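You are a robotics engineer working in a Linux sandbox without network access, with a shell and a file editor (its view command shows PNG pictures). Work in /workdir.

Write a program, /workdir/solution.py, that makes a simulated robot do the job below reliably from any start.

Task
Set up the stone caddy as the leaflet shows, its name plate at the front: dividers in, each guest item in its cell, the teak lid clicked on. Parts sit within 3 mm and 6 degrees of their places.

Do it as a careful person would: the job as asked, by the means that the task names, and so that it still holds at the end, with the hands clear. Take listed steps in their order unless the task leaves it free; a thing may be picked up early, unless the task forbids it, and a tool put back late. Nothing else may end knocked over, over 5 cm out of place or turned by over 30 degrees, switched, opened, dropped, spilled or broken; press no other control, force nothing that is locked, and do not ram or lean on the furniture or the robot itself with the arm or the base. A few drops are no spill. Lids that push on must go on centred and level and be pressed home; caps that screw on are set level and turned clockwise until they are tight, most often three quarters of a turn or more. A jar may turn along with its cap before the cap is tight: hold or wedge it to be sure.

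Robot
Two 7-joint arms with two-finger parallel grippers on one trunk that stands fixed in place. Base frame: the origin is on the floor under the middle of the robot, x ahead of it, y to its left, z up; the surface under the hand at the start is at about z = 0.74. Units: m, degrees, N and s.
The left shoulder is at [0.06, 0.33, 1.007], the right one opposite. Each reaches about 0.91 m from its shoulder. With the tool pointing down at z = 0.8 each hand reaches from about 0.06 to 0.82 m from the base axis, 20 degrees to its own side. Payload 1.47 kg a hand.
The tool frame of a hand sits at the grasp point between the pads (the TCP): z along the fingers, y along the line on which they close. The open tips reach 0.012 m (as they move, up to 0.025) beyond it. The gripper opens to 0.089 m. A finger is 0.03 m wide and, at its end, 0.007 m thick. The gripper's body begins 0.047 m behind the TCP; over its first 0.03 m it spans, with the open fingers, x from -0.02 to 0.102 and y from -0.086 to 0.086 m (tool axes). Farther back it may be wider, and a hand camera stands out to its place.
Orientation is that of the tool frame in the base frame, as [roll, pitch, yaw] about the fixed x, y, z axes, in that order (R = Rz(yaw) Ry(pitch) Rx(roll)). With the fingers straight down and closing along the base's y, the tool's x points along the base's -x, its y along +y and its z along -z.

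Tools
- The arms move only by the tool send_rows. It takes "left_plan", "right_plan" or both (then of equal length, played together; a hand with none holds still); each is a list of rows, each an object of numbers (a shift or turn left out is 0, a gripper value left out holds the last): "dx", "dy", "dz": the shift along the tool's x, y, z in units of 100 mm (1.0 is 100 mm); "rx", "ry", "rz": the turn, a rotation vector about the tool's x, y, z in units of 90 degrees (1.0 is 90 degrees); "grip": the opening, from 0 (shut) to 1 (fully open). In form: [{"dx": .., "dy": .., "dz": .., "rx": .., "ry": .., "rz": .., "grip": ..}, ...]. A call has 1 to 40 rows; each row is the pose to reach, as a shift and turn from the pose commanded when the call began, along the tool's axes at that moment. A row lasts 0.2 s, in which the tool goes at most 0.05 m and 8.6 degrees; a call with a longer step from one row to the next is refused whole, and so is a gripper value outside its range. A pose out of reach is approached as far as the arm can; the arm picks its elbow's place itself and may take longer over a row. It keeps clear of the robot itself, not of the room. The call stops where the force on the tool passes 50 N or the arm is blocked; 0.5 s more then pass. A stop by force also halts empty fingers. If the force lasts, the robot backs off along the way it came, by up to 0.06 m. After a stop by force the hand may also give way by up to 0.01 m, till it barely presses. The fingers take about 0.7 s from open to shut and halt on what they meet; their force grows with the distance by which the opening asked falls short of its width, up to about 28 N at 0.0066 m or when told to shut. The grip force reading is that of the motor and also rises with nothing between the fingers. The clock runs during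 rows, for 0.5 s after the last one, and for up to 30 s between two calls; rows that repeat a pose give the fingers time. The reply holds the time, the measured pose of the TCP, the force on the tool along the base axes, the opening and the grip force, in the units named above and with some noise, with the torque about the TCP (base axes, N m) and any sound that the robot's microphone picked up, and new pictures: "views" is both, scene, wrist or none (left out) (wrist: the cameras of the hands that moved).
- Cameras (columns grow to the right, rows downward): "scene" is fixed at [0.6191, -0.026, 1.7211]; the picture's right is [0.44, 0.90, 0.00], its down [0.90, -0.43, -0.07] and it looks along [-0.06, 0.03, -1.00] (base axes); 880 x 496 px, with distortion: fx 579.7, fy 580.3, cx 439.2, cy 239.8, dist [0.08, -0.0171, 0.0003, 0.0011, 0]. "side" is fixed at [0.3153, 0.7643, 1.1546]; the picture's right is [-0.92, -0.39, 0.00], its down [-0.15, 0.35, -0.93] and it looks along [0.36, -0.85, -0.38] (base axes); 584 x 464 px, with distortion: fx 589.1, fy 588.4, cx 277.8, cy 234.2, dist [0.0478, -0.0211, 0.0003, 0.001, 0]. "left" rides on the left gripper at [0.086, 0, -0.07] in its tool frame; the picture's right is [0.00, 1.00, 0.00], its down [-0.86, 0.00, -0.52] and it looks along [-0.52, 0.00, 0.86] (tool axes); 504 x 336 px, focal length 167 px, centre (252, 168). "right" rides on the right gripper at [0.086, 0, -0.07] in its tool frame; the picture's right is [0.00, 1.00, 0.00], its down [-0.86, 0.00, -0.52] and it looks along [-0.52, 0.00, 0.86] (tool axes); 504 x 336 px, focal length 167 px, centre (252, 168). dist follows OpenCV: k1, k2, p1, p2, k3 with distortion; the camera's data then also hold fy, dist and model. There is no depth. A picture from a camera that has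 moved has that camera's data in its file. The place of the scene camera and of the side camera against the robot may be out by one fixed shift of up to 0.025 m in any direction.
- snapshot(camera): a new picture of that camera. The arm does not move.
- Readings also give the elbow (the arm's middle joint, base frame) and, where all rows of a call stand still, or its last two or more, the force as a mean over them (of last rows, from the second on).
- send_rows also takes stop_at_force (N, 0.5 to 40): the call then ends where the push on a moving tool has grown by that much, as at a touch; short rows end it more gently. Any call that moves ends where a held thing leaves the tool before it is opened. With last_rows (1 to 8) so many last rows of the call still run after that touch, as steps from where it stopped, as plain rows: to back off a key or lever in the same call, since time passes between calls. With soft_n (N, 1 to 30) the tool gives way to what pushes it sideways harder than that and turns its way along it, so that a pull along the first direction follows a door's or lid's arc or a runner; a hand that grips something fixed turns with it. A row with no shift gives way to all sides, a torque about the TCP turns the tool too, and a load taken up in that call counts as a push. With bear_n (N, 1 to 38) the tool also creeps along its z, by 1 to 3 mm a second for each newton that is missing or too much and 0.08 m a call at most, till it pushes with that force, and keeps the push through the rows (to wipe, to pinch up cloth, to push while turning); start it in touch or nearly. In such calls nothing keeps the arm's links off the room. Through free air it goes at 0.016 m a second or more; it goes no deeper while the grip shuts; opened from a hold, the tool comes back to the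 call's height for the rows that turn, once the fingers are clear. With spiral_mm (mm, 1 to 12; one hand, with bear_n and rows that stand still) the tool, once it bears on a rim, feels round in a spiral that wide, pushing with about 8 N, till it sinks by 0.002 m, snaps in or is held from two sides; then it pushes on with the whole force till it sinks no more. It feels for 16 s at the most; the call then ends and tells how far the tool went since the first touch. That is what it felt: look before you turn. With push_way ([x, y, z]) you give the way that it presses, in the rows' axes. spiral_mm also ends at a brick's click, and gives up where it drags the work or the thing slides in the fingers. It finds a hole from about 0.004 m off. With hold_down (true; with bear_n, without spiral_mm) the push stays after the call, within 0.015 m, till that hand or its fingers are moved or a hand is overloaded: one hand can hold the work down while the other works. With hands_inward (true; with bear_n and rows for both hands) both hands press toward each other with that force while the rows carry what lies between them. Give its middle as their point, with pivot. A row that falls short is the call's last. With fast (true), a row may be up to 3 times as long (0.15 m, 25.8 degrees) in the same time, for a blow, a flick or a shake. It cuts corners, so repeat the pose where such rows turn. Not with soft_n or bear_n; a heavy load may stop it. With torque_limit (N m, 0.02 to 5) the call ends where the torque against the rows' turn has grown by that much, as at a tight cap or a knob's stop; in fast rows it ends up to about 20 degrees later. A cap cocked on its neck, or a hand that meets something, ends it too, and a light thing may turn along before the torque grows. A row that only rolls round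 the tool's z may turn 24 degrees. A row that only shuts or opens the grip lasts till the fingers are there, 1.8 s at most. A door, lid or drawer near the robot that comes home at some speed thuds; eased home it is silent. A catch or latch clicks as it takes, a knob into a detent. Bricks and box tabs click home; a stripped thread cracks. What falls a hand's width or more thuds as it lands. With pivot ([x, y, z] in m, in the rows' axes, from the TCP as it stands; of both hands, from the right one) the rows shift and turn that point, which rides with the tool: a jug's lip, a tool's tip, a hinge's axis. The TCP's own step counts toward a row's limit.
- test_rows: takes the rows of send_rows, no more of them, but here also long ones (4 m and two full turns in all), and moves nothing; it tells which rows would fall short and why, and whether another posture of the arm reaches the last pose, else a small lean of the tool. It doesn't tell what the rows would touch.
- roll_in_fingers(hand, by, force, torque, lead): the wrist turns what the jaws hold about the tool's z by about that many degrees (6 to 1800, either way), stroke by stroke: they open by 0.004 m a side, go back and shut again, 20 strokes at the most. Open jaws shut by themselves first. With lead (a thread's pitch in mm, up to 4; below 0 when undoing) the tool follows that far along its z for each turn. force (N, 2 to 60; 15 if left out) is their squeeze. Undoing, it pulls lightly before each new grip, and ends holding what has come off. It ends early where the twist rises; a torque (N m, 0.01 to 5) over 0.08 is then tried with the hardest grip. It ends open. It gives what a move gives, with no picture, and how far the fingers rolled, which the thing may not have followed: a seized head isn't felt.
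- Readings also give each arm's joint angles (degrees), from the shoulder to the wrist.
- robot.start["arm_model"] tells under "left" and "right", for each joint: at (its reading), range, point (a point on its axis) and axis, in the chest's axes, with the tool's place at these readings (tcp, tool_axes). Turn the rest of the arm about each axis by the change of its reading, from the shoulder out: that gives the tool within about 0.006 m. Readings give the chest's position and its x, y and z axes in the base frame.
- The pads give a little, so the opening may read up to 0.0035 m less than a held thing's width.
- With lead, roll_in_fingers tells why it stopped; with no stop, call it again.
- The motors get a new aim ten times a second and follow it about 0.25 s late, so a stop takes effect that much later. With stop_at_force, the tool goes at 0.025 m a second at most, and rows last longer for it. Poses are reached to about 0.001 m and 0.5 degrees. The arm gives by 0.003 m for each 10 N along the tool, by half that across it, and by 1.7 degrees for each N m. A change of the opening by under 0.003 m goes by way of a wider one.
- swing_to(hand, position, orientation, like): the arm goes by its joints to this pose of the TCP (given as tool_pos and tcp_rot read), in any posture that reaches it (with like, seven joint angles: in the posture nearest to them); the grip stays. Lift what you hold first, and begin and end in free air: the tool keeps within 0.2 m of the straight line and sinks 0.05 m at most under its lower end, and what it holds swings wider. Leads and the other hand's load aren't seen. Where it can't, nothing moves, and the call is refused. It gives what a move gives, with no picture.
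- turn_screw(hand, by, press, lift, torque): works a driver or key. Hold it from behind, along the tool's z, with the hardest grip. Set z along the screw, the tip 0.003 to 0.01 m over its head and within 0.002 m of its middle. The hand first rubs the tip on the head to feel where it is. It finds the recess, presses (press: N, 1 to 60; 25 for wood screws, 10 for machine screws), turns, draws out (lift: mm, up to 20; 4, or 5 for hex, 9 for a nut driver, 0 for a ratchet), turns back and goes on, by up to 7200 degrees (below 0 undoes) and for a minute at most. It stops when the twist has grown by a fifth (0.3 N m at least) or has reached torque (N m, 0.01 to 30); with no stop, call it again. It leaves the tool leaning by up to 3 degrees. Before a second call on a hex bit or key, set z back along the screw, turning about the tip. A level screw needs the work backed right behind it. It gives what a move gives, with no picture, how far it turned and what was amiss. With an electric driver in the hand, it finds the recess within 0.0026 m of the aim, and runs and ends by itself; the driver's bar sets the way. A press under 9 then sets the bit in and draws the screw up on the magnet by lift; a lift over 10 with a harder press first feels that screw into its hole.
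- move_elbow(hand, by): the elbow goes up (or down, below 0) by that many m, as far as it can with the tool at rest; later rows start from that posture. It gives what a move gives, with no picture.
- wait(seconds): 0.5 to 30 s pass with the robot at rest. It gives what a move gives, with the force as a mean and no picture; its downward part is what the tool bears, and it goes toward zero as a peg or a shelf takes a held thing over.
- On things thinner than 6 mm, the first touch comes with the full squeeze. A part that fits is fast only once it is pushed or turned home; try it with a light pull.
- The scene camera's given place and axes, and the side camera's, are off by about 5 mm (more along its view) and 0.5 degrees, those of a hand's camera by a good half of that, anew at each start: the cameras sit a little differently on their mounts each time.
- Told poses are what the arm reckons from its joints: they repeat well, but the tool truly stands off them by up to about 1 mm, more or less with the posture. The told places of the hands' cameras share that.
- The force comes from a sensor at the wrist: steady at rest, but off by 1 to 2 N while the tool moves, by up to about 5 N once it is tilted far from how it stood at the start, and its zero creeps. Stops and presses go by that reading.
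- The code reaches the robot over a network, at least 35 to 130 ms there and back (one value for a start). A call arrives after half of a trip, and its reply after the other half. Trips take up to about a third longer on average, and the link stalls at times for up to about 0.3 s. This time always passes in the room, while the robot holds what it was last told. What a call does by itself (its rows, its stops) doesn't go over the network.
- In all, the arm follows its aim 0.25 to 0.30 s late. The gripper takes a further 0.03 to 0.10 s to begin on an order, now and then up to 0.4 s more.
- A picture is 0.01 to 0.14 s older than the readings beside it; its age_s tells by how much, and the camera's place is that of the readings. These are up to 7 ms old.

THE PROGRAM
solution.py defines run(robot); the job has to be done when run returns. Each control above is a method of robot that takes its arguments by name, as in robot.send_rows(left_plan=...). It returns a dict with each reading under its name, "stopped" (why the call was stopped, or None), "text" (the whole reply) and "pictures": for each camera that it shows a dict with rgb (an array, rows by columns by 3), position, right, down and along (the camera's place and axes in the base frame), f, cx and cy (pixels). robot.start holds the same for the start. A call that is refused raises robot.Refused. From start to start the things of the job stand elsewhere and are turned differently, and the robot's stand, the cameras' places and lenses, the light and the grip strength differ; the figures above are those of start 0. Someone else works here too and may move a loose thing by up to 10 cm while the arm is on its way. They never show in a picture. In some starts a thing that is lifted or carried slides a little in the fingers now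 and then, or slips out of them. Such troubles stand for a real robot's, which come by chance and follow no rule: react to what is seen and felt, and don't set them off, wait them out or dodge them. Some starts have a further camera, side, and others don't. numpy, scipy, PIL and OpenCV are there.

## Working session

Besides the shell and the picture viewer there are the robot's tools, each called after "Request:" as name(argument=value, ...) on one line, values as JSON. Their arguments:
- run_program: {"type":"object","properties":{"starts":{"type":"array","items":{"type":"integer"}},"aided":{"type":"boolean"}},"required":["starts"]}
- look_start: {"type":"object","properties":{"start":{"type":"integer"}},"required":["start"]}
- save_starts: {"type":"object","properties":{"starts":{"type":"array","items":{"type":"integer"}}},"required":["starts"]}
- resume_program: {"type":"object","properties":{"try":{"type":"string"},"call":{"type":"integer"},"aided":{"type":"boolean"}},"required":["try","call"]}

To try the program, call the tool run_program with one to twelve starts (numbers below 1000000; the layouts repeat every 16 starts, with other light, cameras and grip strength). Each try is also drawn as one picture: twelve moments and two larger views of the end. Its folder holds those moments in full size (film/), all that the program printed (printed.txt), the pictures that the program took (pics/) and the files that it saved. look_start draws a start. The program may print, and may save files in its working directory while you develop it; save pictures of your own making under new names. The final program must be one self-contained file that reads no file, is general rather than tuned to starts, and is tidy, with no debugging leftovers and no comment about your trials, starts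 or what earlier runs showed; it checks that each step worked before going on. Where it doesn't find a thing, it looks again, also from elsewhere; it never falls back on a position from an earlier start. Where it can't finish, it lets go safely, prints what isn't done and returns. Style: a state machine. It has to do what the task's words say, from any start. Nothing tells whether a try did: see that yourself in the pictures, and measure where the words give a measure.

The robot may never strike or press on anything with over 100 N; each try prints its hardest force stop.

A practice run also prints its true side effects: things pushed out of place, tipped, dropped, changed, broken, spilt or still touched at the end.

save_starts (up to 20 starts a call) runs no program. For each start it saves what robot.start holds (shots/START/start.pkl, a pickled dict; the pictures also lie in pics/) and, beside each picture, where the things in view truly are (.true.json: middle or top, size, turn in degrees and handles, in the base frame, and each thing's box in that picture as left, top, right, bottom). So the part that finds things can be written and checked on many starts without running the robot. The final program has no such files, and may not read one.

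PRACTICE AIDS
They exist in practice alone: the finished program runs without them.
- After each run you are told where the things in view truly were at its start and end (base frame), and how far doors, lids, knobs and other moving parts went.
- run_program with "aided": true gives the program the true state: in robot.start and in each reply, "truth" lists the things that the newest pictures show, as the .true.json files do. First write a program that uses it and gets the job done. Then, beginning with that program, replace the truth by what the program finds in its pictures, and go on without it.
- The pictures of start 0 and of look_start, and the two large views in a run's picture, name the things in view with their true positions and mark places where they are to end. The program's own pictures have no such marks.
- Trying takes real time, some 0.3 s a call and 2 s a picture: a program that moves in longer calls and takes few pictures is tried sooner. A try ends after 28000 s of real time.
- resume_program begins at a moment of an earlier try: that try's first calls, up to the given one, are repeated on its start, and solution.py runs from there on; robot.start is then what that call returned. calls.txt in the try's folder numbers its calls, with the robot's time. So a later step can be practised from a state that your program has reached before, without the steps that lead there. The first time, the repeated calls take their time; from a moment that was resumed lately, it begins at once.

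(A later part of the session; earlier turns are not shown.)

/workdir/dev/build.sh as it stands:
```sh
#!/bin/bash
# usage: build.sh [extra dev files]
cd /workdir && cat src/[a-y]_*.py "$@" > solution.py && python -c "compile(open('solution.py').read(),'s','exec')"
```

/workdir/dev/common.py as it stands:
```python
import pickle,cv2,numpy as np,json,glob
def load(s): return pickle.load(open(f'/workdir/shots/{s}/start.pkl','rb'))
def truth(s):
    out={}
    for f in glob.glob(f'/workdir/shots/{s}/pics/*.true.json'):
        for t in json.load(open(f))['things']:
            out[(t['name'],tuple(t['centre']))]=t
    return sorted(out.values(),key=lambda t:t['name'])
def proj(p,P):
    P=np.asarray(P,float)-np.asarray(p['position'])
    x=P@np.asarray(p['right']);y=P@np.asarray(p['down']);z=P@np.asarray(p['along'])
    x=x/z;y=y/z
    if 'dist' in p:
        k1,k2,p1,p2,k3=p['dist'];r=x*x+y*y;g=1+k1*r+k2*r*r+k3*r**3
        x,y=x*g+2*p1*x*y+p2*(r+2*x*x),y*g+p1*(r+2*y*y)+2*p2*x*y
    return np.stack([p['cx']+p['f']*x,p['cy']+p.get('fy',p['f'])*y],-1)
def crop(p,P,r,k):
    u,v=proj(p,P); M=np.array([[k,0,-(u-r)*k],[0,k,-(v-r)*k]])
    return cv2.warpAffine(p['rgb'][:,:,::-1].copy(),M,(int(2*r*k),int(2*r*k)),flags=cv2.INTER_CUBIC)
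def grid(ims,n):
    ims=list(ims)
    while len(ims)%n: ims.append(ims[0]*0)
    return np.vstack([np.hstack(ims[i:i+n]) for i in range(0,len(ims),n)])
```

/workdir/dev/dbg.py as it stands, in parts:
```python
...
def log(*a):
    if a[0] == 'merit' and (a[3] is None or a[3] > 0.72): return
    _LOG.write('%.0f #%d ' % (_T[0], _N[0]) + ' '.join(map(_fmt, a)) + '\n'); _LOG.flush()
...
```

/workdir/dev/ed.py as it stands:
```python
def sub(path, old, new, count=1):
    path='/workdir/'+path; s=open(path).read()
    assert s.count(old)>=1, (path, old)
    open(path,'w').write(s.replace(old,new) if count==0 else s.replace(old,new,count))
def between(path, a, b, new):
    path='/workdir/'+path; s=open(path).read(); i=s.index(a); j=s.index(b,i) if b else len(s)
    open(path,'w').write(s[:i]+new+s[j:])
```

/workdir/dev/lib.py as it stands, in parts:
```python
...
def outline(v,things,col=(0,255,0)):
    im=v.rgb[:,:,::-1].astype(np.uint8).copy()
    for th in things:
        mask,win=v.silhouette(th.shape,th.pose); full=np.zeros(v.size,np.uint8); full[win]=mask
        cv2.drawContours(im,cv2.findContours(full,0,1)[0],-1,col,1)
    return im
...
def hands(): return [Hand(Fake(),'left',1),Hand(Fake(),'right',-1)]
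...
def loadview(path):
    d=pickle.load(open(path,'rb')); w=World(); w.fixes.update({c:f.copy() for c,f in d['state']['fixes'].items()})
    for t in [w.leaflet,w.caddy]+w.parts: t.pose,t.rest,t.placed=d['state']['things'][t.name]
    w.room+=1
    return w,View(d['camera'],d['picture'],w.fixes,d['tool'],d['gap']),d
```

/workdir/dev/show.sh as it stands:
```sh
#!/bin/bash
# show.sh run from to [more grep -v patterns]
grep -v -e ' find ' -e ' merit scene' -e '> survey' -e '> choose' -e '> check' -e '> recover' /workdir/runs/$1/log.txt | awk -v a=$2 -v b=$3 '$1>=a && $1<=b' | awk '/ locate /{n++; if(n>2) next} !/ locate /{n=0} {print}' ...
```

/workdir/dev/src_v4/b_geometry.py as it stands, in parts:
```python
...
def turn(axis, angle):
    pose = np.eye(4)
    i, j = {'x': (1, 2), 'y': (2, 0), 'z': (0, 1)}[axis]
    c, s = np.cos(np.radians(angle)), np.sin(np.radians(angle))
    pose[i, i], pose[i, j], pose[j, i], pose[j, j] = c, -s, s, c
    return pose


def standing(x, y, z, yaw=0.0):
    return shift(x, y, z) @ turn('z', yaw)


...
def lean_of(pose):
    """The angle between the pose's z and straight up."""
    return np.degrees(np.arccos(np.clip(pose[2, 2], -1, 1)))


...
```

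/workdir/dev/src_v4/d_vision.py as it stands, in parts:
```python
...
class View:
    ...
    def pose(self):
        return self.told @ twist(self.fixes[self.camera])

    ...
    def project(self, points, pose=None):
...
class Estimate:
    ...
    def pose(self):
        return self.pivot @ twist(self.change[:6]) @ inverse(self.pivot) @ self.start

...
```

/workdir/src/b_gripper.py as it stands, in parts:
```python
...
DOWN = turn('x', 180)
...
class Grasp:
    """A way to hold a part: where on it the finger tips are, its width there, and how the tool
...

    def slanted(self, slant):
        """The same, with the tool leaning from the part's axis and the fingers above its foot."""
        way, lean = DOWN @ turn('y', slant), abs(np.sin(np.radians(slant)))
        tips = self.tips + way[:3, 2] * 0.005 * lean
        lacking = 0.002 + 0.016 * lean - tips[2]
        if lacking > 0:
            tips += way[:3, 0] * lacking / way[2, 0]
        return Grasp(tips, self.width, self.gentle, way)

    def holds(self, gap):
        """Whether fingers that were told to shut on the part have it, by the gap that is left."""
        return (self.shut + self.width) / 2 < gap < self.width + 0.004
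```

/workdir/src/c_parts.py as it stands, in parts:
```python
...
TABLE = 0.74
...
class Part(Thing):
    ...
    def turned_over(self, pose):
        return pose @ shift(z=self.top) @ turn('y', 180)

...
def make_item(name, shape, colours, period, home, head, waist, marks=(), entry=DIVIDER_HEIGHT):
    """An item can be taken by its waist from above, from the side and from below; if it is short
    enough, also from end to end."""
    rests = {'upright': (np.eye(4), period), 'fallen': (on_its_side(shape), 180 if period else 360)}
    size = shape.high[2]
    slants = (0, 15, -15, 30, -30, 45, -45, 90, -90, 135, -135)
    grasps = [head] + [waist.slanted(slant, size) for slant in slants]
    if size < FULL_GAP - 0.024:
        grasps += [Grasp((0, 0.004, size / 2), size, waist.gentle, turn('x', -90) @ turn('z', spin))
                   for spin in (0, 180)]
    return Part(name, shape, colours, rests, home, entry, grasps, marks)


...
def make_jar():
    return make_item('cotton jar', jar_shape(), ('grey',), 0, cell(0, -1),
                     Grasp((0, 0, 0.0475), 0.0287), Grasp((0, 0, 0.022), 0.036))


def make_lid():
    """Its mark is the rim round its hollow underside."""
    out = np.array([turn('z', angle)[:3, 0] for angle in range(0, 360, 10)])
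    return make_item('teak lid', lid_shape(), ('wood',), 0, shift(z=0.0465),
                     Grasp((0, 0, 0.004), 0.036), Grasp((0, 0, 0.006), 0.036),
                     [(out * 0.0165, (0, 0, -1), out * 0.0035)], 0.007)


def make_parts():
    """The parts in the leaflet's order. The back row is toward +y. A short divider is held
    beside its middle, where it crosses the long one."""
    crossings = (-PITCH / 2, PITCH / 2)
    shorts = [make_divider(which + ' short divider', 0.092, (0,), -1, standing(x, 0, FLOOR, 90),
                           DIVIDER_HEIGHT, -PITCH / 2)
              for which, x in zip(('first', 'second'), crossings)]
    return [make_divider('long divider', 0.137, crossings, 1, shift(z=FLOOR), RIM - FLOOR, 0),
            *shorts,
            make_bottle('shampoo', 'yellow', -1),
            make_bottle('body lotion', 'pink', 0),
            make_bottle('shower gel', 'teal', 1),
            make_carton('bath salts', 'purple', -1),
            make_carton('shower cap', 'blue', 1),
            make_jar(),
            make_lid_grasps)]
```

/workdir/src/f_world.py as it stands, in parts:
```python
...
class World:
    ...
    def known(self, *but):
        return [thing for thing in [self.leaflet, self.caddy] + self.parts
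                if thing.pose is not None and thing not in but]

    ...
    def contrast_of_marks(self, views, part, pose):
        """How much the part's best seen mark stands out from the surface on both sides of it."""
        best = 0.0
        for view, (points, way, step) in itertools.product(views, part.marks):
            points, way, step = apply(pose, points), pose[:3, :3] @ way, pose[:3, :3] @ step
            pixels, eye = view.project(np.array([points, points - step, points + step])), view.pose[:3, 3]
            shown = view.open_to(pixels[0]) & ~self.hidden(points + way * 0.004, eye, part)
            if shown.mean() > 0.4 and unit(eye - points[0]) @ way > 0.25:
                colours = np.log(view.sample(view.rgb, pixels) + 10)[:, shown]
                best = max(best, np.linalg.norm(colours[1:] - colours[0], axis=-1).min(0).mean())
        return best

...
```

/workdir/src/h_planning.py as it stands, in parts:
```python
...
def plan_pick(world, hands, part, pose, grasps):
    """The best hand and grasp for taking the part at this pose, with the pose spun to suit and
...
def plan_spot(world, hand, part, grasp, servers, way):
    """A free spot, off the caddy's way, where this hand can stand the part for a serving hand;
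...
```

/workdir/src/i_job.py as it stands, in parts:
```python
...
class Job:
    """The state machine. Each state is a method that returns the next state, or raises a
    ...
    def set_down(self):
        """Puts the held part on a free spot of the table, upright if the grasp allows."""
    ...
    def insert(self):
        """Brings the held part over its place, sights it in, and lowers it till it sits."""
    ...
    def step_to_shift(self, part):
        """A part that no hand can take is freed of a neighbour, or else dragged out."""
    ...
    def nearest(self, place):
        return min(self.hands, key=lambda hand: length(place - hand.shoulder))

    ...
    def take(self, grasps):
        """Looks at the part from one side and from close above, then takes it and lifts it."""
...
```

```bash
cd /workdir; python - <<'E'
import sys; sys.path.insert(0,'dev')
from ed import *
sub('src/c_parts.py',"make_lid_grasps)]","make_lid()]")
between('src/b_gripper.py','    def slanted(self, slant):','    def holds(','''    def slanted(self, slant, size):
        """The same, with the tool leaning from the axis of a part of this size, and the fingers
        short of the end to which they point."""
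        way, lean = DOWN @ turn('y', slant), abs(np.sin(np.radians(slant)))
        tips, margin = self.tips + way[:3, 2] * 0.005 * lean, 0.002 + 0.016 * lean
        lift = max(margin - tips[2], 0) if abs(slant) <= 90 else min(size - margin - tips[2], 0)
        if lift:
            tips += way[:3, 0] * lift / way[2, 0]
        return Grasp(tips, self.width, self.gentle, way)

''')
sub('src/f_world.py',"pose[:3, :3] @ way, pose[:3, :3] @ step","pose[:3, :3] @ way, step @ pose[:3, :3].T")
E
cat > dev/e_lid3.py <<'E'

def _choose(self):
    w = self.world; lid = self.part = w.lid
    if lid.pose is None and lid.fell_near is None: return self.search
    self.hand = hand = self.nearest(lid.middle if lid.pose is not None else lid.fell_near)
    if not hand.calibrated: return self.calibrate
    if lid.fell_near is not None: return self.examine
    log('STEP', _STEP[0], lid.rest, lean_of(lid.pose), lid.in_doubt)
    if _STEP[0] == 0:
        self.take([g for g in lid.grasps if 44 < g.slant < 46])
        _STEP[0] = 1
        g = self.grasp; g.stands = False
        keep = lid.grasps; lid.grasps = [x for x in keep if x.stands] or keep
        try: self.set_down()
        finally: g.stands = True; lid.grasps = keep
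        lid.fell_near = lid.middle
        return self.survey
    if _STEP[0] == 1:
        self.take([g for g in lid.grasps if 134 < g.slant < 136])
        _STEP[0] = 2
        g = self.grasp; keep = lid.rests['fallen']; lid.rests['fallen'] = (lid.turned_over(np.eye(4)), 0)
        global plan_pick
        pp = plan_pick; plan_pick = lambda *a: True
        try: self.set_down()
        finally: lid.rests['fallen'] = keep; plan_pick = pp
        lid.rest = 'upright'; lid.fell_near = lid.middle
        return self.survey
    if lean_of(lid.pose) < 5 and lid.rest == 'upright': return self.give_up
    return self.step_to_shift(lid)
_STEP = [0]
Job.choose = _choose
Job.MOST_ATTEMPTS = 8
E
dev/build.sh dev/dbg.py dev/e_lid3.py; cd dev; python - <<'E'
from lib import *
l=make_lid()
for g in l.grasps: print(round(g.slant), np.round(g.tips*1000,1), g.stands)
E
```

```text
0 [0. 0. 4.] True
0 [0. 0. 6.] True
15 [5.5 0.  6.1] True
15 [-5.5  0.   6.1] True
30 [11.9  0.  10. ] True
30 [-11.9   0.   10. ] True
45 [12.3  0.  13.3] True
45 [-12.3   0.   13.3] True
90 [ 5.  0. 18.] False
90 [-5.  0. 18.] False
135 [10.3 -0.   0.7] False
135 [-10.3  -0.    0.7] False
90 [0. 4. 7.] False
90 [0. 4. 7.] False
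```

Request:
run_program(starts=[22,25,18], aided=true)

```text
start 22: the program ran to its end; ended at 126 s after 34 calls; force stops 0; side effects: hk cotton lid is still touched; picture: runs/028_start22/film.png
truly, at the start (base frame, m): stone caddy middle [0.616, 0.014, 0.76], turned -91.0 degrees; long divider middle [0.611, 0.224, 0.766], turned -85.0 degrees; short divider middle [0.656, 0.228, 0.766], turned -85.0 degrees; short divider middle [0.701, 0.232, 0.766], turned -85.0 degrees; guest shampoo bottle middle [0.518, 0.202, 0.786], turned 144.0 degrees; guest body lotion bottle middle [0.561, -0.192, 0.786], turned 78.0 degrees; guest shower gel bottle middle [0.762, -0.015, 0.786], turned -137.0 degrees; bath salts box middle [0.443, 0.038, 0.769], turned 80.0 degrees; shower cap box middle [0.557, -0.118, 0.769], turned -167.0 degrees; cotton jar middle [0.698, -0.29, 0.766], turned 173.0 degrees; teak lid middle [0.5, -0.038, 0.747], turned 136.0 degrees
truly, at the end (base frame, m): stone caddy middle [0.616, 0.014, 0.76], turned -91.0 degrees; long divider middle [0.611, 0.224, 0.766], turned -85.0 degrees; short divider middle [0.656, 0.228, 0.766], turned -85.0 degrees; short divider middle [0.701, 0.232, 0.766], turned -85.0 degrees; guest shampoo bottle middle [0.518, 0.202, 0.786], turned 144.0 degrees; guest body lotion bottle middle [0.561, -0.192, 0.786], turned 78.0 degrees; guest shower gel bottle middle [0.762, -0.015, 0.786], turned -137.0 degrees; bath salts box middle [0.443, 0.038, 0.769], turned 80.0 degrees; shower cap box middle [0.557, -0.118, 0.769], turned -167.0 degrees; cotton jar middle [0.698, -0.29, 0.766], turned 173.0 degrees; teak lid middle [0.5, -0.037, 0.762], turned 136.0 degrees; divider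 stand middle [0.656, 0.228, 0.748], turned -85.0 degrees; leaflet middle [0.911, -0.016, 0.873], turned -87.0 degrees
Setback: there is no free spot for the teak lid

start 25: the program ran to its end; ended at 131 s after 35 calls; force stops 0; side effects: hk cotton lid is still touched; picture: runs/028_start25/film.png
truly, at the start (base frame, m): stone caddy middle [0.766, 0.102, 0.76], turned -87.0 degrees; long divider middle [0.636, 0.308, 0.766], turned -59.0 degrees; short divider middle [0.675, 0.331, 0.766], turned -59.0 degrees; short divider middle [0.713, 0.354, 0.766], turned -59.0 degrees; guest shampoo bottle middle [0.63, -0.134, 0.786], turned 165.0 degrees; guest body lotion bottle middle [0.75, -0.172, 0.786], turned -58.0 degrees; guest shower gel bottle middle [0.493, -0.074, 0.786], turned 172.0 degrees; bath salts box middle [0.508, -0.185, 0.769], turned 57.0 degrees; shower cap box middle [0.622, 0.08, 0.769], turned 73.0 degrees; cotton jar middle [0.645, -0.306, 0.766], turned 17.0 degrees; teak lid middle [0.531, 0.069, 0.747], turned -177.0 degrees; divider stand middle [0.675, 0.331, 0.748], turned -59.0 degrees
truly, at the end (base frame, m): stone caddy middle [0.766, 0.102, 0.76], turned -87.0 degrees; long divider middle [0.636, 0.308, 0.766], turned -59.0 degrees; short divider middle [0.675, 0.331, 0.766], turned -59.0 degrees; short divider middle [0.713, 0.354, 0.766], turned -59.0 degrees; guest shampoo bottle middle [0.63, -0.134, 0.786], turned 165.0 degrees; guest body lotion bottle middle [0.75, -0.172, 0.786], turned -58.0 degrees; guest shower gel bottle middle [0.493, -0.074, 0.786], turned 172.0 degrees; bath salts box middle [0.508, -0.185, 0.769], turned 57.0 degrees; shower cap box middle [0.622, 0.08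, 0.769], turned 73.0 degrees; cotton jar middle [0.645, -0.306, 0.766], turned 17.0 degrees; teak lid middle [0.531, 0.069, 0.761], turned -177.0 degrees; divider stand middle [0.675, 0.331, 0.748], turned -59.0 degrees; leaflet middle [0.962, 0.16, 0.873], turned -83.0 degrees
Setback: there is no free spot for the teak lid

start 18: the program ran to its end; ended at 136 s after 37 calls; force stops 0; side effects: hk cotton lid is still touched; picture: runs/028_start18/film.png
truly, at the start (base frame, m): stone caddy middle [0.591, 0.058, 0.76], turned 11.0 degrees; long divider middle [0.577, 0.296, 0.766], turned -102.0 degrees; short divider middle [0.621, 0.286, 0.766], turned -102.0 degrees; short divider middle [0.665, 0.277, 0.766], turned -102.0 degrees; guest shampoo bottle middle [0.756, -0.182, 0.786], turned 65.0 degrees; guest body lotion bottle middle [0.513, -0.052, 0.786], turned -136.0 degrees; guest shower gel bottle middle [0.668, -0.375, 0.786], turned 51.0 degrees; bath salts box middle [0.748, 0.028, 0.769], turned 3.0 degrees; shower cap box middle [0.431, -0.033, 0.769], turned -87.0 degrees; cotton jar middle [0.563, 0.176, 0.766], turned -39.0 degrees; teak lid middle [0.615, -0.08, 0.747], turned -129.0 degrees
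truly, at the end (base frame, m): stone caddy middle [0.591, 0.058, 0.76], turned 11.0 degrees; long divider middle [0.577, 0.296, 0.766], turned -102.0 degrees; short divider middle [0.621, 0.286, 0.766], turned -102.0 degrees; short divider middle [0.665, 0.277, 0.766], turned -102.0 degrees; guest shampoo bottle middle [0.756, -0.182, 0.786], turned 65.0 degrees; guest body lotion bottle middle [0.513, -0.052, 0.786], turned -136.0 degrees; guest shower gel bottle middle [0.668, -0.375, 0.786], turned 51.0 degrees; bath salts box middle [0.748, 0.028, 0.769], turned 3.0 degrees; shower cap box middle [0.431, -0.033, 0.769], turned -87.0 degrees; cotton jar middle [0.563, 0.176, 0.766], turned -39.0 degrees; teak lid middle [0.615, -0.079, 0.763], turned -128.0 degrees; leaflet middle [0.926, 0.023, 0.873], turned -92.0 degrees; divider stand middle [0.621, 0.286, 0.748], turned -102.0 degrees
Setback: there is no free spot for the teak lid
```

```bash
cd /workdir; python - <<'E'
import sys; sys.path.insert(0,'dev')
from ed import *
between('src/b_gripper.py','    def slanted(self, slant, size):','    def holds(','''    def slanted(self, slant, size):
        """The same, with the tool leaning from the axis of a part of this size. The fingers stay
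        short of the side and of the end to which they point, since it may rest on either."""
        way = DOWN @ turn('y', slant)
        across, along = 0.002 + 0.016 * np.abs(way[[0, 2], 0])
        x = np.sign(way[0, 2]) * min(0.005, self.width / 2 - across)
        z = max(self.tips[2], along) if abs(slant) <= 90 else min(self.tips[2], size - along)
        return Grasp((x, 0, z), self.width, self.gentle, way)

''')
E
dev/build.sh dev/dbg.py dev/e_lid3.py; cd dev; python - <<'E'
from lib import *
for l in (make_lid(),make_jar()):
  for g in l.grasps: print(round(g.slant), np.round(g.tips*1000,1), g.stands)
w,v,d=loadview('/workdir/runs/028_start22/views/'+sorted(f for f in __import__('os').listdir('/workdir/runs/028_start22/views') if f[0]!='s')[-1])
H=hands(); lid=w.lid
for g in lid.grasps[6:8]+lid.grasps[10:12]:
    for st in (True,False):
        s=g.stands; g.stands=st
        try: p=plan_spot(w,H[1],lid,g,H,[]); print(g.slant,st,p[:3,3])
        except Setback as e: print(g.slant,st,e)
        g.stands=s
E
```

```text
0 [0. 0. 4.] True
0 [-0.  0.  6.] True
15 [0.5 0.  6.1] True
15 [-0.5  0.   6.1] True
30 [ 2.1  0.  10. ] True
30 [-2.1  0.  10. ] True
45 [ 4.7  0.  13.3] True
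45 [-4.7  0.  13.3] True
90 [ 5.  0. 18.] False
90 [-5.  0. 18.] False
135 [4.7 0.  0.7] False
135 [-4.7  0.   0.7] False
90 [0. 4. 7.] False
90 [0. 4. 7.] False
0 [ 0.   0.  47.5] True
0 [-0.  0. 22.] True
15 [ 0.5  0.  22. ] True
15 [-0.5  0.  22. ] True
30 [ 2.1  0.  22. ] True
30 [-2.1  0.  22. ] True
45 [ 4.7  0.  22. ] True
45 [-4.7  0.  22. ] True
90 [ 5.  0. 22.] False
90 [-5.  0. 22.] False
135 [ 4.7  0.  22. ] False
135 [-4.7  0.  22. ] False
90 [ 0.   4.  26.8] False
90 [ 0.   4.  26.8] False
45.0 True [ 0.545 -0.285  0.74 ]
45.0 False there is no free spot for the teak lid
45.0 True there is no free spot for the teak lid
45.0 False there is no free spot for the teak lid
135.0 True there is no free spot for the teak lid
135.0 False [ 0.55038587 -0.28947129  0.758     ]
135.0 True there is no free spot for the teak lid
135.0 False there is no free spot for the teak lid
```

```bash
cd /workdir; python - <<'E'
import sys; sys.path.insert(0,'dev')
from ed import *
sub('src/c_parts.py','''    slants = (0, 15, -15, 30, -30, 45, -45, 90, -90, 135, -135)
''','''    most = 45 if size > 0.03 else 38        # the slant that keeps the camera off the table
    slants = (0, 15, -15, 30, -30, 45, -most, 90, -90, 180 - most)
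''')
sub('dev/e_lid3.py',"if 44 < g.slant < 46","if 37 < g.slant < 39")
sub('dev/e_lid3.py',"if 134 < g.slant < 136","if 141 < g.slant < 143")
E
dev/build.sh dev/dbg.py dev/e_lid3.py; cd dev; python - <<'E'
from lib import *
w,v,d=loadview('/workdir/runs/028_start22/views/'+sorted(f for f in __import__('os').listdir('/workdir/runs/028_start22/views') if f[0]!='s')[-1])
H=hands(); lid=w.lid
for g in lid.grasps[6:8]+lid.grasps[10:11]:
    for st in (True,False):
        s=g.stands; g.stands=st
        try: p=plan_spot(w,H[1],lid,g,H,[]); print(g.slant,st,p[:3,3])
        except Setback as e: print(g.slant,st,e)
        g.stands=s
p=plan_pick(w,H,lid,standing(.5,-.25,TABLE)@lid.turned_over(np.eye(4)),lid.grasps); print(p and p[1].slant)
E
```

```text
45.0 True [ 0.545 -0.285  0.74 ]
45.0 False there is no free spot for the teak lid
38.00000000000001 True [ 0.545 -0.285  0.74 ]
38.00000000000001 False there is no free spot for the teak lid
142.0 True there is no free spot for the teak lid
142.0 False [ 0.55038587 -0.28947129  0.758     ]
142.0
```

```bash
cd /workdir; python - <<'E'
import sys; sys.path.insert(0,'dev')
from ed import *
between('dev/e_lid3.py',"        g = self.grasp; g.stands = False","        lid.fell_near = lid.middle\n        return self.survey\n    if _STEP[0] == 1","""        import copy
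        self.grasp = copy.copy(self.grasp); self.grasp.stands = False
        self.set_down()
""")
E
dev/build.sh dev/dbg.py dev/e_lid3.py
```

```text
(no output)
```

Request:
run_program(starts=[22,25,18], aided=true)

```text
start 22: the program ran to its end; ended at 139 s after 51 calls; force stops 0; side effects: none; picture: runs/029_start22/film.png
truly, at the start (base frame, m): stone caddy middle [0.616, 0.014, 0.76], turned -91.0 degrees; long divider middle [0.611, 0.224, 0.766], turned -85.0 degrees; short divider middle [0.656, 0.228, 0.766], turned -85.0 degrees; short divider middle [0.701, 0.232, 0.766], turned -85.0 degrees; guest shampoo bottle middle [0.518, 0.202, 0.786], turned 144.0 degrees; guest body lotion bottle middle [0.561, -0.192, 0.786], turned 78.0 degrees; guest shower gel bottle middle [0.762, -0.015, 0.786], turned -137.0 degrees; bath salts box middle [0.443, 0.038, 0.769], turned 80.0 degrees; shower cap box middle [0.557, -0.118, 0.769], turned -167.0 degrees; cotton jar middle [0.698, -0.29, 0.766], turned 173.0 degrees; teak lid middle [0.5, -0.038, 0.747], turned 136.0 degrees
truly, at the end (base frame, m): stone caddy middle [0.616, 0.014, 0.76], turned -91.0 degrees; long divider middle [0.611, 0.224, 0.766], turned -85.0 degrees; short divider middle [0.656, 0.228, 0.766], turned -85.0 degrees; short divider middle [0.701, 0.232, 0.766], turned -85.0 degrees; guest shampoo bottle middle [0.518, 0.202, 0.786], turned 144.0 degrees; guest body lotion bottle middle [0.561, -0.192, 0.786], turned 78.0 degrees; guest shower gel bottle middle [0.762, -0.015, 0.786], turned -137.0 degrees; bath salts box middle [0.443, 0.038, 0.769], turned 80.0 degrees; shower cap box middle [0.559, -0.119, 0.769], turned -167.0 degrees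; cotton jar middle [0.698, -0.29, 0.766], turned 173.0 degrees; teak lid middle [0.5, -0.038, 0.747], turned 136.0 degrees
Setback: the fingers met something beside the teak lid
Setback: the right hand cannot take the teak lid
Setback: the right hand cannot take the teak lid
Setback: the right hand cannot take the teak lid
Setback: the right hand cannot take the teak lid
Setback: the right hand cannot take the teak lid
Setback: the right hand cannot take the teak lid
Setback: the right hand cannot take the teak lid
Setback: the right hand cannot take the teak lid
Not done: long divider, first short divider, second short divider, shampoo, body lotion, shower gel, bath salts, shower cap, cotton jar, teak lid

start 25: the program ran to its end; ended at 167 s after 61 calls; force stops 0; side effects: none; picture: runs/029_start25/film.png
truly, at the start (base frame, m): stone caddy middle [0.766, 0.102, 0.76], turned -87.0 degrees; long divider middle [0.636, 0.308, 0.766], turned -59.0 degrees; short divider middle [0.675, 0.331, 0.766], turned -59.0 degrees; short divider middle [0.713, 0.354, 0.766], turned -59.0 degrees; guest shampoo bottle middle [0.63, -0.134, 0.786], turned 165.0 degrees; guest body lotion bottle middle [0.75, -0.172, 0.786], turned -58.0 degrees; guest shower gel bottle middle [0.493, -0.074, 0.786], turned 172.0 degrees; bath salts box middle [0.508, -0.185, 0.769], turned 57.0 degrees; shower cap box middle [0.622, 0.08, 0.769], turned 73.0 degrees; cotton jar middle [0.645, -0.306, 0.766], turned 17.0 degrees; teak lid middle [0.531, 0.069, 0.747], turned -177.0 degrees; divider stand middle [0.675, 0.331, 0.748], turned -59.0 degrees
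truly, at the end (base frame, m): stone caddy middle [0.766, 0.102, 0.76], turned -87.0 degrees; long divider middle [0.636, 0.308, 0.766], turned -59.0 degrees; short divider middle [0.675, 0.331, 0.766], turned -59.0 degrees; short divider middle [0.713, 0.354, 0.766], turned -59.0 degrees; guest shampoo bottle middle [0.63, -0.134, 0.786], turned 165.0 degrees; guest body lotion bottle middle [0.75, -0.172, 0.786], turned -58.0 degrees; guest shower gel bottle middle [0.493, -0.074, 0.786], turned 172.0 degrees; bath salts box middle [0.508, -0.185, 0.769], turned 57.0 degrees; shower cap box middle [0.622, 0.08, 0.769], turned 73.0 degrees; cotton jar middle [0.645, -0.306, 0.766], turned 17.0 degrees; teak lid middle [0.517, 0.061, 0.758], turned -121.0 degrees
Setback: the left hand cannot take the teak lid
Setback: the left hand cannot take the teak lid
Setback: the left hand cannot take the teak lid
Setback: the left hand cannot take the teak lid
Setback: the left hand cannot take the teak lid
Setback: the left hand cannot take the teak lid
Setback: the left hand cannot take the teak lid
Setback: the left hand cannot take the teak lid
Setback: the left hand cannot take the teak lid
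Not done: long divider, first short divider, second short divider, shampoo, body lotion, shower gel, bath salts, shower cap, cotton jar, teak lid

start 18: the program ran to its end; ended at 163 s after 62 calls; force stops 0; side effects: none; picture: runs/029_start18/film.png
truly, at the start (base frame, m): stone caddy middle [0.591, 0.058, 0.76], turned 11.0 degrees; long divider middle [0.577, 0.296, 0.766], turned -102.0 degrees; short divider middle [0.621, 0.286, 0.766], turned -102.0 degrees; short divider middle [0.665, 0.277, 0.766], turned -102.0 degrees; guest shampoo bottle middle [0.756, -0.182, 0.786], turned 65.0 degrees; guest body lotion bottle middle [0.513, -0.052, 0.786], turned -136.0 degrees; guest shower gel bottle middle [0.668, -0.375, 0.786], turned 51.0 degrees; bath salts box middle [0.748, 0.028, 0.769], turned 3.0 degrees; shower cap box middle [0.431, -0.033, 0.769], turned -87.0 degrees; cotton jar middle [0.563, 0.176, 0.766], turned -39.0 degrees; teak lid middle [0.615, -0.08, 0.747], turned -129.0 degrees
truly, at the end (base frame, m): stone caddy middle [0.591, 0.058, 0.76], turned 11.0 degrees; long divider middle [0.577, 0.296, 0.766], turned -102.0 degrees; short divider middle [0.621, 0.286, 0.766], turned -102.0 degrees; short divider middle [0.665, 0.277, 0.766], turned -102.0 degrees; guest shampoo bottle middle [0.756, -0.182, 0.786], turned 65.0 degrees; guest body lotion bottle middle [0.513, -0.052, 0.786], turned -136.0 degrees; guest shower gel bottle middle [0.668, -0.375, 0.786], turned 51.0 degrees; bath salts box middle [0.748, 0.028, 0.769], turned 3.0 degrees; shower cap box middle [0.431, -0.033, 0.769], turned -87.0 degrees; cotton jar middle [0.563, 0.176, 0.766], turned -39.0 degrees; teak lid middle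 [0.618, -0.09, 0.758], turned -22.0 degrees
Setback: the right hand cannot take the teak lid
Setback: the right hand cannot take the teak lid
Setback: the right hand cannot take the teak lid
Setback: the right hand cannot take the teak lid
Setback: the right hand cannot take the teak lid
Setback: the right hand cannot take the teak lid
Setback: the right hand cannot take the teak lid
Setback: the right hand cannot take the teak lid
Setback: the right hand cannot take the teak lid
Not done: long divider, first short divider, second short divider, shampoo, body lotion, shower gel, bath salts, shower cap, cotton jar, teak lid
```

```bash
cd /workdir; for s in 22 25 18; do dev/show.sh 029_start$s 70 175 | head -24; echo; done
```

```text
72 #23 caddy True [1.09 0.53] 1385 1420 -0.10 [-1.74 2.67 0.56] [-0.29 -0.08 -0.08]
72 #23 aligned [-7.44 5.55 25.10] 0.98
72 #23 STEP 0 upright 0.00 False
87 #26 refine teak lid merit 0.83 share 0.91 88 climb [0.00 1.00] moved [0.38 -0.06] 0.00 at [499.73 -36.39]
94 #29 refine teak lid merit 0.72 share 0.88 181 climb [0.00 0.00] moved [0.66 -0.08] 0.00 at [500.39 -36.47]
94 #29 merit right bath salts 0.55
105 #35   TRUE L [-47.75 17.74 -0.00] tilt 0
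105 #35   TRUE S2 [44.61 -0.85 -0.00] tilt 0
105 #35 > examine teak lid right
125 #42 locate teak lid upright 0.96 0.95 264 [499.74 -37.13 747.05] z [-0.00 0.00 1.00]
125 #42 locate teak lid astray 0.96 0.96 260 [499.74 -37.09 747.12] z [-0.01 -0.01 1.00]
125 #42    marks 0.00 0.15
125 #42 STEP 0 upright 180.00 False
137 #45   TRUE L [-47.75 17.74 -0.00] tilt 0
137 #45   TRUE S2 [44.61 -0.85 -0.00] tilt 0
137 #45 STEP 0 upright 180.00 False
137 #46   TRUE L [-47.75 17.74 -0.00] tilt 0
137 #46   TRUE S2 [44.61 -0.85 -0.00] tilt 0
137 #46 STEP 0 upright 180.00 False
137 #47   TRUE L [-47.75 17.74 -0.00] tilt 0
137 #47   TRUE S2 [44.61 -0.85 -0.00] tilt 0
137 #47 STEP 0 upright 180.00 False
137 #48   TRUE L [-47.75 17.74 -0.00] tilt 0
137 #48   TRUE S2 [44.61 -0.85 -0.00] tilt 0

76 #23 caddy True [-2.72 3.27] 1608 1685 -0.07 [3.60 2.01 -3.01] [-0.04 0.04 -0.08]
76 #23 aligned [-0.90 13.92 25.25] 1.00
76 #23 STEP 0 upright 0.00 False
92 #26 refine teak lid merit 0.85 share 0.89 88 climb [0.00 2.00] moved [-0.21 1.44] 0.00 at [530.64 70.00]
99 #29 refine teak lid merit 0.82 share 0.86 178 climb [0.00 0.00] moved [0.06 -0.16] 0.00 at [530.70 69.84]
104 #33 grip teak lid 35.50 22.20 slant 38.00 lean 38.00 play 12.00
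105 #34 > set_down teak lid left
129 #43   TRUE teak lid [2.00 1.00 0.00] tilt 90
129 #43 > examine teak lid left
153 #51 locate teak lid fallen 1.00 0.95 244 [517.94 61.20 758.44] z [0.86 -0.51 0.00]
153 #51 locate teak lid fallen 1.00 0.95 244 [517.94 61.20 758.44] z [-0.86 0.51 -0.00]
153 #51    marks 0.18 0.87
153 #51 STEP 1 fallen 90.00 False
164 #54   TRUE teak lid [-0.94 -0.20 -0.44] tilt 90
164 #54 STEP 1 fallen 90.00 False
164 #55   TRUE teak lid [-0.94 -0.20 -0.44] tilt 90
164 #55 STEP 1 fallen 90.00 False
164 #56   TRUE teak lid [-0.94 -0.20 -0.44] tilt 90
164 #56 STEP 1 fallen 90.00 False
164 #57   TRUE teak lid [-0.94 -0.20 -0.44] tilt 90
164 #57 STEP 1 fallen 90.00 False
164 #58   TRUE teak lid [-0.94 -0.20 -0.44] tilt 90
164 #58 STEP 1 fallen 90.00 False
164 #59   TRUE teak lid [-0.94 -0.20 -0.44] tilt 90

78 #25 caddy True [-0.34 2.74] 1414 1505 0.09 [0.08 -4.66 -4.71] [0.14 0.09 0.09]
78 #25 aligned [4.44 0.63 14.30] 0.99
78 #25 STEP 0 upright 0.00 False
94 #28 refine teak lid merit 0.81 share 0.94 90 climb [-2.00 1.00] moved [-0.33 0.40] 0.00 at [614.49 -79.06]
100 #31 refine teak lid merit 0.58 share 0.79 183 climb [0.00 0.00] moved [0.37 -0.01] 0.00 at [614.86 -79.06]
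105 #35 grip teak lid 36.00 27.50 slant 38.00 lean 38.00 play 12.00
107 #36 > set_down teak lid right
128 #45   TRUE L [-2.78 -8.75 0.00] tilt 0
128 #45   TRUE teak lid [-2.00 -0.00 0.00] tilt 90
128 #45 > examine teak lid right
149 #52 locate teak lid fallen 0.98 0.88 274 [617.86 -89.33 758.49] z [0.37 0.93 -0.00]
149 #52 locate teak lid fallen 0.98 0.88 274 [617.86 -89.33 758.49] z [-0.37 -0.93 0.00]
149 #52    marks 0.33 0.49
149 #52 STEP 1 fallen 90.00 True
160 #55   TRUE L [-2.78 -8.75 0.00] tilt 0
160 #55   TRUE teak lid [0.14 -0.67 -0.49] tilt 90
160 #55 STEP 1 fallen 90.00 True
160 #56   TRUE L [-2.78 -8.75 0.00] tilt 0
160 #56   TRUE teak lid [0.14 -0.67 -0.49] tilt 90
160 #56 STEP 1 fallen 90.00 True
160 #57   TRUE L [-2.78 -8.75 0.00] tilt 0
160 #57   TRUE teak lid [0.14 -0.67 -0.49] tilt 90
160 #57 STEP 1 fallen 90.00 True
160 #58   TRUE L [-2.78 -8.75 0.00] tilt 0
```

```bash
cd /workdir; grep -n -e 'divider' runs/029_start22/log.txt | head -40 | cut -c1-150; sed -n 28,36p runs/029_start22/calls.txt | cut -c1-250; dev/show.sh 026_start22 60 140 | head -20
```

```text
5:11 #5 find scene long divider racked 0.58 0.83 [605.73 232.88 745.99]
6:11 #5 find scene long divider racked 0.59 0.49 [654.09 214.10 746.00]
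7:11 #5 find scene long divider racked 0.60 0.43 [650.57 250.05 746.00]
8:11 #5 find scene first short divider racked 0.85 0.74 [652.63 228.96 746.00]
9:11 #5 find scene first short divider racked 0.91 0.96 [698.20 241.35 746.00]
10:11 #5 find scene first short divider racked 0.89 0.79 [651.85 236.47 746.00]
11:11 #5 find scene second short divider racked 0.85 0.74 [652.63 228.96 746.00]
12:11 #5 find scene second short divider racked 0.89 0.79 [651.85 236.47 746.00]
13:11 #5 find scene second short divider racked 0.85 0.74 [652.63 228.96 746.00]
36:30 #9 find scene long divider racked 0.57 0.90 [610.37 224.78 745.99]
37:30 #9 find scene long divider racked 0.55 0.47 [658.02 199.91 746.00]
38:30 #9 find scene long divider racked 0.58 0.45 [653.29 251.58 746.00]
39:30 #9 find scene first short divider racked 0.86 0.82 [655.33 228.74 746.00]
40:30 #9 find scene first short divider racked 0.89 1.00 [700.81 232.82 746.00]
41:30 #9 find scene first short divider racked 0.86 0.81 [655.35 228.71 746.00]
42:30 #9 find scene second short divider racked 0.86 0.82 [655.33 228.74 746.00]
43:30 #9 find scene second short divider racked 0.86 0.81 [655.35 228.71 746.00]
44:30 #9 find scene second short divider racked 0.78 0.70 [654.56 237.05 746.00]
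65:48 #14 merit scene long divider 0.59
70:72 #23 find scene long divider racked 0.60 0.43 [656.18 234.02 746.00]
71:72 #23 find scene long divider racked 0.58 0.50 [658.75 206.26 746.00]
72:72 #23 find scene first short divider racked 0.66 0.70 [611.39 228.85 746.00]
73:72 #23 find scene first short divider racked 0.89 1.00 [702.19 233.59 746.00]
74:72 #23 find scene first short divider racked 0.67 0.65 [612.36 218.60 746.00]
75:72 #23 find scene second short divider racked 0.66 0.70 [611.39 228.85 746.00]
76:72 #23 find scene second short divider racked 0.67 0.65 [612.36 218.60 746.00]
77:72 #23 find scene second short divider racked 0.67 0.65 [612.36 218.60 746.00]
101:105 #35   TRUE long divider [-47.75 17.74 -0.00] tilt 0
102:105 #35   TRUE second short divider [44.61 -0.85 -0.00] tilt 0
103:105 #35 merit scene long divider 0.57
104:105 #35 merit scene second short divider 0.63
117:137 #45   TRUE long divider [-47.75 17.74 -0.00] tilt 0
118:137 #45   TRUE second short divider [44.61 -0.85 -0.00] tilt 0
119:137 #45 merit scene long divider 0.58
120:137 #45 merit scene second short divider 0.65
125:137 #46   TRUE long divider [-47.75 17.74 -0.00] tilt 0
126:137 #46   TRUE second short divider [44.61 -0.85 -0.00] tilt 0
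127:137 #46 merit scene long divider 0.58
128:137 #46 merit scene second short divider 0.62
133:137 #47   TRUE long divider [-47.75 17.74 -0.00] tilt 0
28 93.3 s send_rows
29 94.3 s send_rows
30 95.3 s send_rows
31 96.6 s send_rows
32 97.4 s send_rows
33 102.1 s send_rows
34 105.4 s swing_to
35 105.5 s snapshot
36 110.6 s send_rows
73 #23 caddy True [1.27 0.39] 1379 1420 -0.08 [-1.62 2.87 0.42] [-0.26 -0.11 0.02]
73 #23 aligned [-7.59 5.81 25.07] 0.98
73 #23 > pick_to_shift teak lid right
85 #25 refine teak lid merit 0.87 share 0.95 88 climb [0.00 -2.00] moved [0.14 -1.04] 0.00 at [499.47 -37.27]
92 #28 refine teak lid merit 0.76 share 0.87 176 climb [0.00 0.00] moved [0.04 0.09] 0.00 at [499.51 -37.19]
97 #32 grip teak lid 35.50 15.80 slant 0.00 lean 0.00 play 12.00
98 #33 > put_right teak lid right
98 #33 > set_down teak lid right
115 #40 > slide None right
124 #43 caddy False [0.81 -1.65] 361 392 0.12 [0.06 0.84 -1.48] [-0.04 -0.05 -0.02]
138 #52 > calibrate L left
```

```bash
cd /workdir/dev; cat > t22.py <<'E'
from lib import *
import os,sys
run='/workdir/runs/029_start22/views/'
w,v,d=loadview(run+'035.pkl')
a=outline(v,w.known(w.leaflet))
c=v.project(np.array([[0.656,0.228,0.76]]))[0].astype(int)
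a=cv2.resize(a[c[1]-75:c[1]+75,c[0]-75:c[0]+75],None,fx=4,fy=4,interpolation=cv2.INTER_CUBIC)
b=cv2.resize(v.rgb[c[1]-75:c[1]+75,c[0]-75:c[0]+75,::-1].astype(np.uint8),None,fx=4,fy=4,interpolation=cv2.INTER_CUBIC)
m=cv2.resize(v.masks['wood'][c[1]-75:c[1]+75,c[0]-75:c[0]+75].astype(np.uint8)*255,None,fx=4,fy=4,interpolation=cv2.INTER_NEAREST)
cv2.imwrite('out/a.png',np.hstack([a,b,np.dstack([m]*3)]))
E
python t22.py
```

```text
(no output)
```

View /workdir/dev/out/a.png

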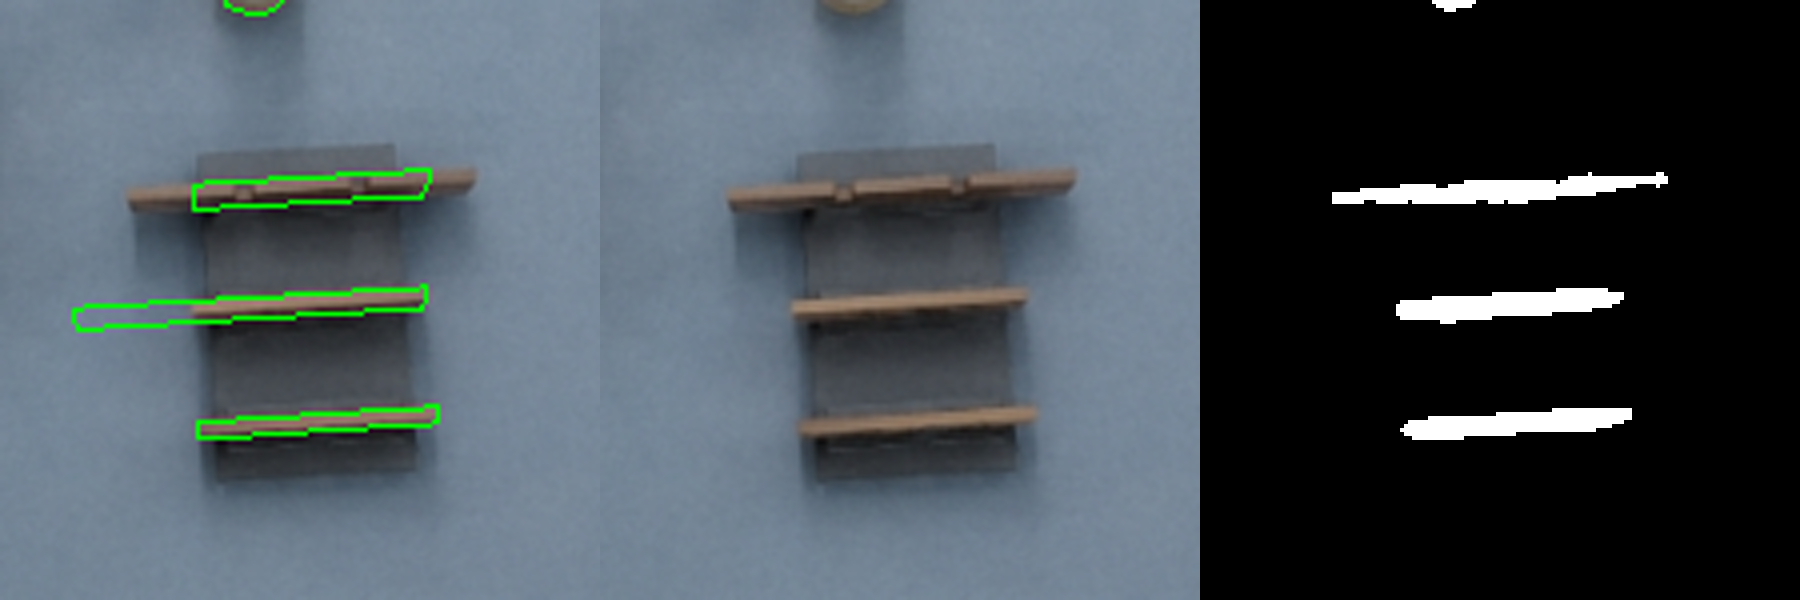

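```bash
cd /workdir; ls shots | tr '\n' ' '; cat dev/common.py; nproc; cat dev/t5.py | head -40
```

```text
0 1 10 11 12 13 14 15 2 3 4 5 6 7 8 9 import pickle,cv2,numpy as np,json,glob
def load(s): return pickle.load(open(f'/workdir/shots/{s}/start.pkl','rb'))
def truth(s):
    out={}
    for f in glob.glob(f'/workdir/shots/{s}/pics/*.true.json'):
        for t in json.load(open(f))['things']:
            out[(t['name'],tuple(t['centre']))]=t
    return sorted(out.values(),key=lambda t:t['name'])
def proj(p,P):
    P=np.asarray(P,float)-np.asarray(p['position'])
    x=P@np.asarray(p['right']);y=P@np.asarray(p['down']);z=P@np.asarray(p['along'])
    x=x/z;y=y/z
    if 'dist' in p:
        k1,k2,p1,p2,k3=p['dist'];r=x*x+y*y;g=1+k1*r+k2*r*r+k3*r**3
        x,y=x*g+2*p1*x*y+p2*(r+2*x*x),y*g+p1*(r+2*y*y)+2*p2*x*y
    return np.stack([p['cx']+p['f']*x,p['cy']+p.get('fy',p['f'])*y],-1)
def crop(p,P,r,k):
    u,v=proj(p,P); M=np.array([[k,0,-(u-r)*k],[0,k,-(v-r)*k]])
    return cv2.warpAffine(p['rgb'][:,:,::-1].copy(),M,(int(2*r*k),int(2*r*k)),flags=cv2.INTER_CUBIC)
def grid(ims,n):
    ims=list(ims)
    while len(ims)%n: ims.append(ims[0]*0)
    return np.vstack([np.hstack(ims[i:i+n]) for i in range(0,len(ims),n)])
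2
from lib import *
import time
ims=[]
for s in (0,1,5,8,9,15):
    t0=time.time()
    r=pickle.load(open(f'/workdir/runs/007_start{s}/scene.pkl','rb')); T=truth(s)
    w,v=surveyed(r['pictures']['scene'],T); out=[]
    for th in w.parts:
        if th.pose is None: out.append(th.name+' NONE'); continue
        t=min([t for t in T if t['name']==NM[th.name]],key=lambda t:length(th.middle-t['centre']))
        out.append('%s%s %.2f %.0f%s'%(th.name[:3],'!' if th.rest!='upright' else '',w.merit(v,th),length(th.middle-t['centre'])*1000,' %.0fd'%wrap(yaw_of(th.pose)-t['yaw'],th.period) if th.period else ''))
    print(s,'%.1fs'%(time.time()-t0),' | '.join(out))
    room=cv2.cvtColor(np.uint8(np.clip(w.room[::-1,::-1]*4000,0,200)+55*(w.room[::-1,::-1]>0)),cv2.COLOR_GRAY2BGR)
    ims.append(np.hstack([cv2.resize(outline(v,w.known()),(532,300),interpolation=cv2.INTER_AREA),room[:300]]))
cv2.imwrite('out/a.png',grid(ims,2))
```

Request:
save_starts(starts=[100,101,102,103,104,105,106,107,108,109,110,111,112,113,114,115,116,117,118,119])

```text
shots/100: start.pkl, pics/000_scene.true.json, pics/000_right.true.json, pics/000_left.true.json, pics/000_side.true.json
shots/101: start.pkl, pics/000_scene.true.json, pics/000_right.true.json, pics/000_left.true.json, pics/000_side.true.json
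shots/102: start.pkl, pics/000_scene.true.json, pics/000_right.true.json, pics/000_left.true.json, pics/000_side.true.json
shots/103: start.pkl, pics/000_scene.true.json, pics/000_right.true.json, pics/000_left.true.json, pics/000_side.true.json
shots/104: start.pkl, pics/000_scene.true.json, pics/000_right.true.json, pics/000_left.true.json, pics/000_side.true.json
shots/105: start.pkl, pics/000_scene.true.json, pics/000_right.true.json, pics/000_left.true.json, pics/000_side.true.json
shots/106: start.pkl, pics/000_scene.true.json, pics/000_right.true.json, pics/000_left.true.json, pics/000_side.true.json
shots/107: start.pkl, pics/000_scene.true.json, pics/000_right.true.json, pics/000_left.true.json, pics/000_side.true.json
shots/108: start.pkl, pics/000_scene.true.json, pics/000_right.true.json, pics/000_left.true.json, pics/000_side.true.json
shots/109: start.pkl, pics/000_scene.true.json, pics/000_right.true.json, pics/000_left.true.json, pics/000_side.true.json
shots/110: start.pkl, pics/000_scene.true.json, pics/000_right.true.json, pics/000_left.true.json, pics/000_side.true.json
shots/111: start.pkl, pics/000_scene.true.json, pics/000_right.true.json, pics/000_left.true.json, pics/000_side.true.json
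shots/112: start.pkl, pics/000_scene.true.json, pics/000_right.true.json, pics/000_left.true.json, pics/000_side.true.json
shots/113: start.pkl, pics/000_scene.true.json, pics/000_right.true.json, pics/000_left.true.json, pics/000_side.true.json
shots/114: start.pkl, pics/000_scene.true.json, pics/000_right.true.json, pics/000_left.true.json, pics/000_side.true.json
shots/115: start.pkl, pics/000_scene.true.json, pics/000_right.true.json, pics/000_left.true.json, pics/000_side.true.json
shots/116: start.pkl, pics/000_scene.true.json, pics/000_right.true.json, pics/000_left.true.json, pics/000_side.true.json
shots/117: start.pkl, pics/000_scene.true.json, pics/000_right.true.json, pics/000_left.true.json, pics/000_side.true.json
shots/118: start.pkl, pics/000_scene.true.json, pics/000_right.true.json, pics/000_left.true.json, pics/000_side.true.json
shots/119: start.pkl, pics/000_scene.true.json, pics/000_right.true.json, pics/000_left.true.json, pics/000_side.true.json
```

Request:
save_starts(starts=[120,121,122,123,124,125,126,127,128,129,130,131,132,133,134,135,136,137,138,139])

```text
shots/120: start.pkl, pics/000_scene.true.json, pics/000_right.true.json, pics/000_left.true.json, pics/000_side.true.json
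shots/121: start.pkl, pics/000_scene.true.json, pics/000_right.true.json, pics/000_left.true.json, pics/000_side.true.json
shots/122: start.pkl, pics/000_scene.true.json, pics/000_right.true.json, pics/000_left.true.json, pics/000_side.true.json
shots/123: start.pkl, pics/000_scene.true.json, pics/000_right.true.json, pics/000_left.true.json, pics/000_side.true.json
shots/124: start.pkl, pics/000_scene.true.json, pics/000_right.true.json, pics/000_left.true.json, pics/000_side.true.json
shots/125: start.pkl, pics/000_scene.true.json, pics/000_right.true.json, pics/000_left.true.json, pics/000_side.true.json
shots/126: start.pkl, pics/000_scene.true.json, pics/000_right.true.json, pics/000_left.true.json, pics/000_side.true.json
shots/127: start.pkl, pics/000_scene.true.json, pics/000_right.true.json, pics/000_left.true.json, pics/000_side.true.json
shots/128: start.pkl, pics/000_scene.true.json, pics/000_right.true.json, pics/000_left.true.json, pics/000_side.true.json
shots/129: start.pkl, pics/000_scene.true.json, pics/000_right.true.json, pics/000_left.true.json, pics/000_side.true.json
shots/130: start.pkl, pics/000_scene.true.json, pics/000_right.true.json, pics/000_left.true.json, pics/000_side.true.json
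shots/131: start.pkl, pics/000_scene.true.json, pics/000_right.true.json, pics/000_left.true.json, pics/000_side.true.json
shots/132: start.pkl, pics/000_scene.true.json, pics/000_right.true.json, pics/000_left.true.json, pics/000_side.true.json
shots/133: start.pkl, pics/000_scene.true.json, pics/000_right.true.json, pics/000_left.true.json, pics/000_side.true.json
shots/134: start.pkl, pics/000_scene.true.json, pics/000_right.true.json, pics/000_left.true.json, pics/000_side.true.json
shots/135: start.pkl, pics/000_scene.true.json, pics/000_right.true.json, pics/000_left.true.json, pics/000_side.true.json
shots/136: start.pkl, pics/000_scene.true.json, pics/000_right.true.json, pics/000_left.true.json, pics/000_side.true.json
shots/137: start.pkl, pics/000_scene.true.json, pics/000_right.true.json, pics/000_left.true.json, pics/000_side.true.json
shots/138: start.pkl, pics/000_scene.true.json, pics/000_right.true.json, pics/000_left.true.json, pics/000_side.true.json
shots/139: start.pkl, pics/000_scene.true.json, pics/000_right.true.json, pics/000_left.true.json, pics/000_side.true.json
```

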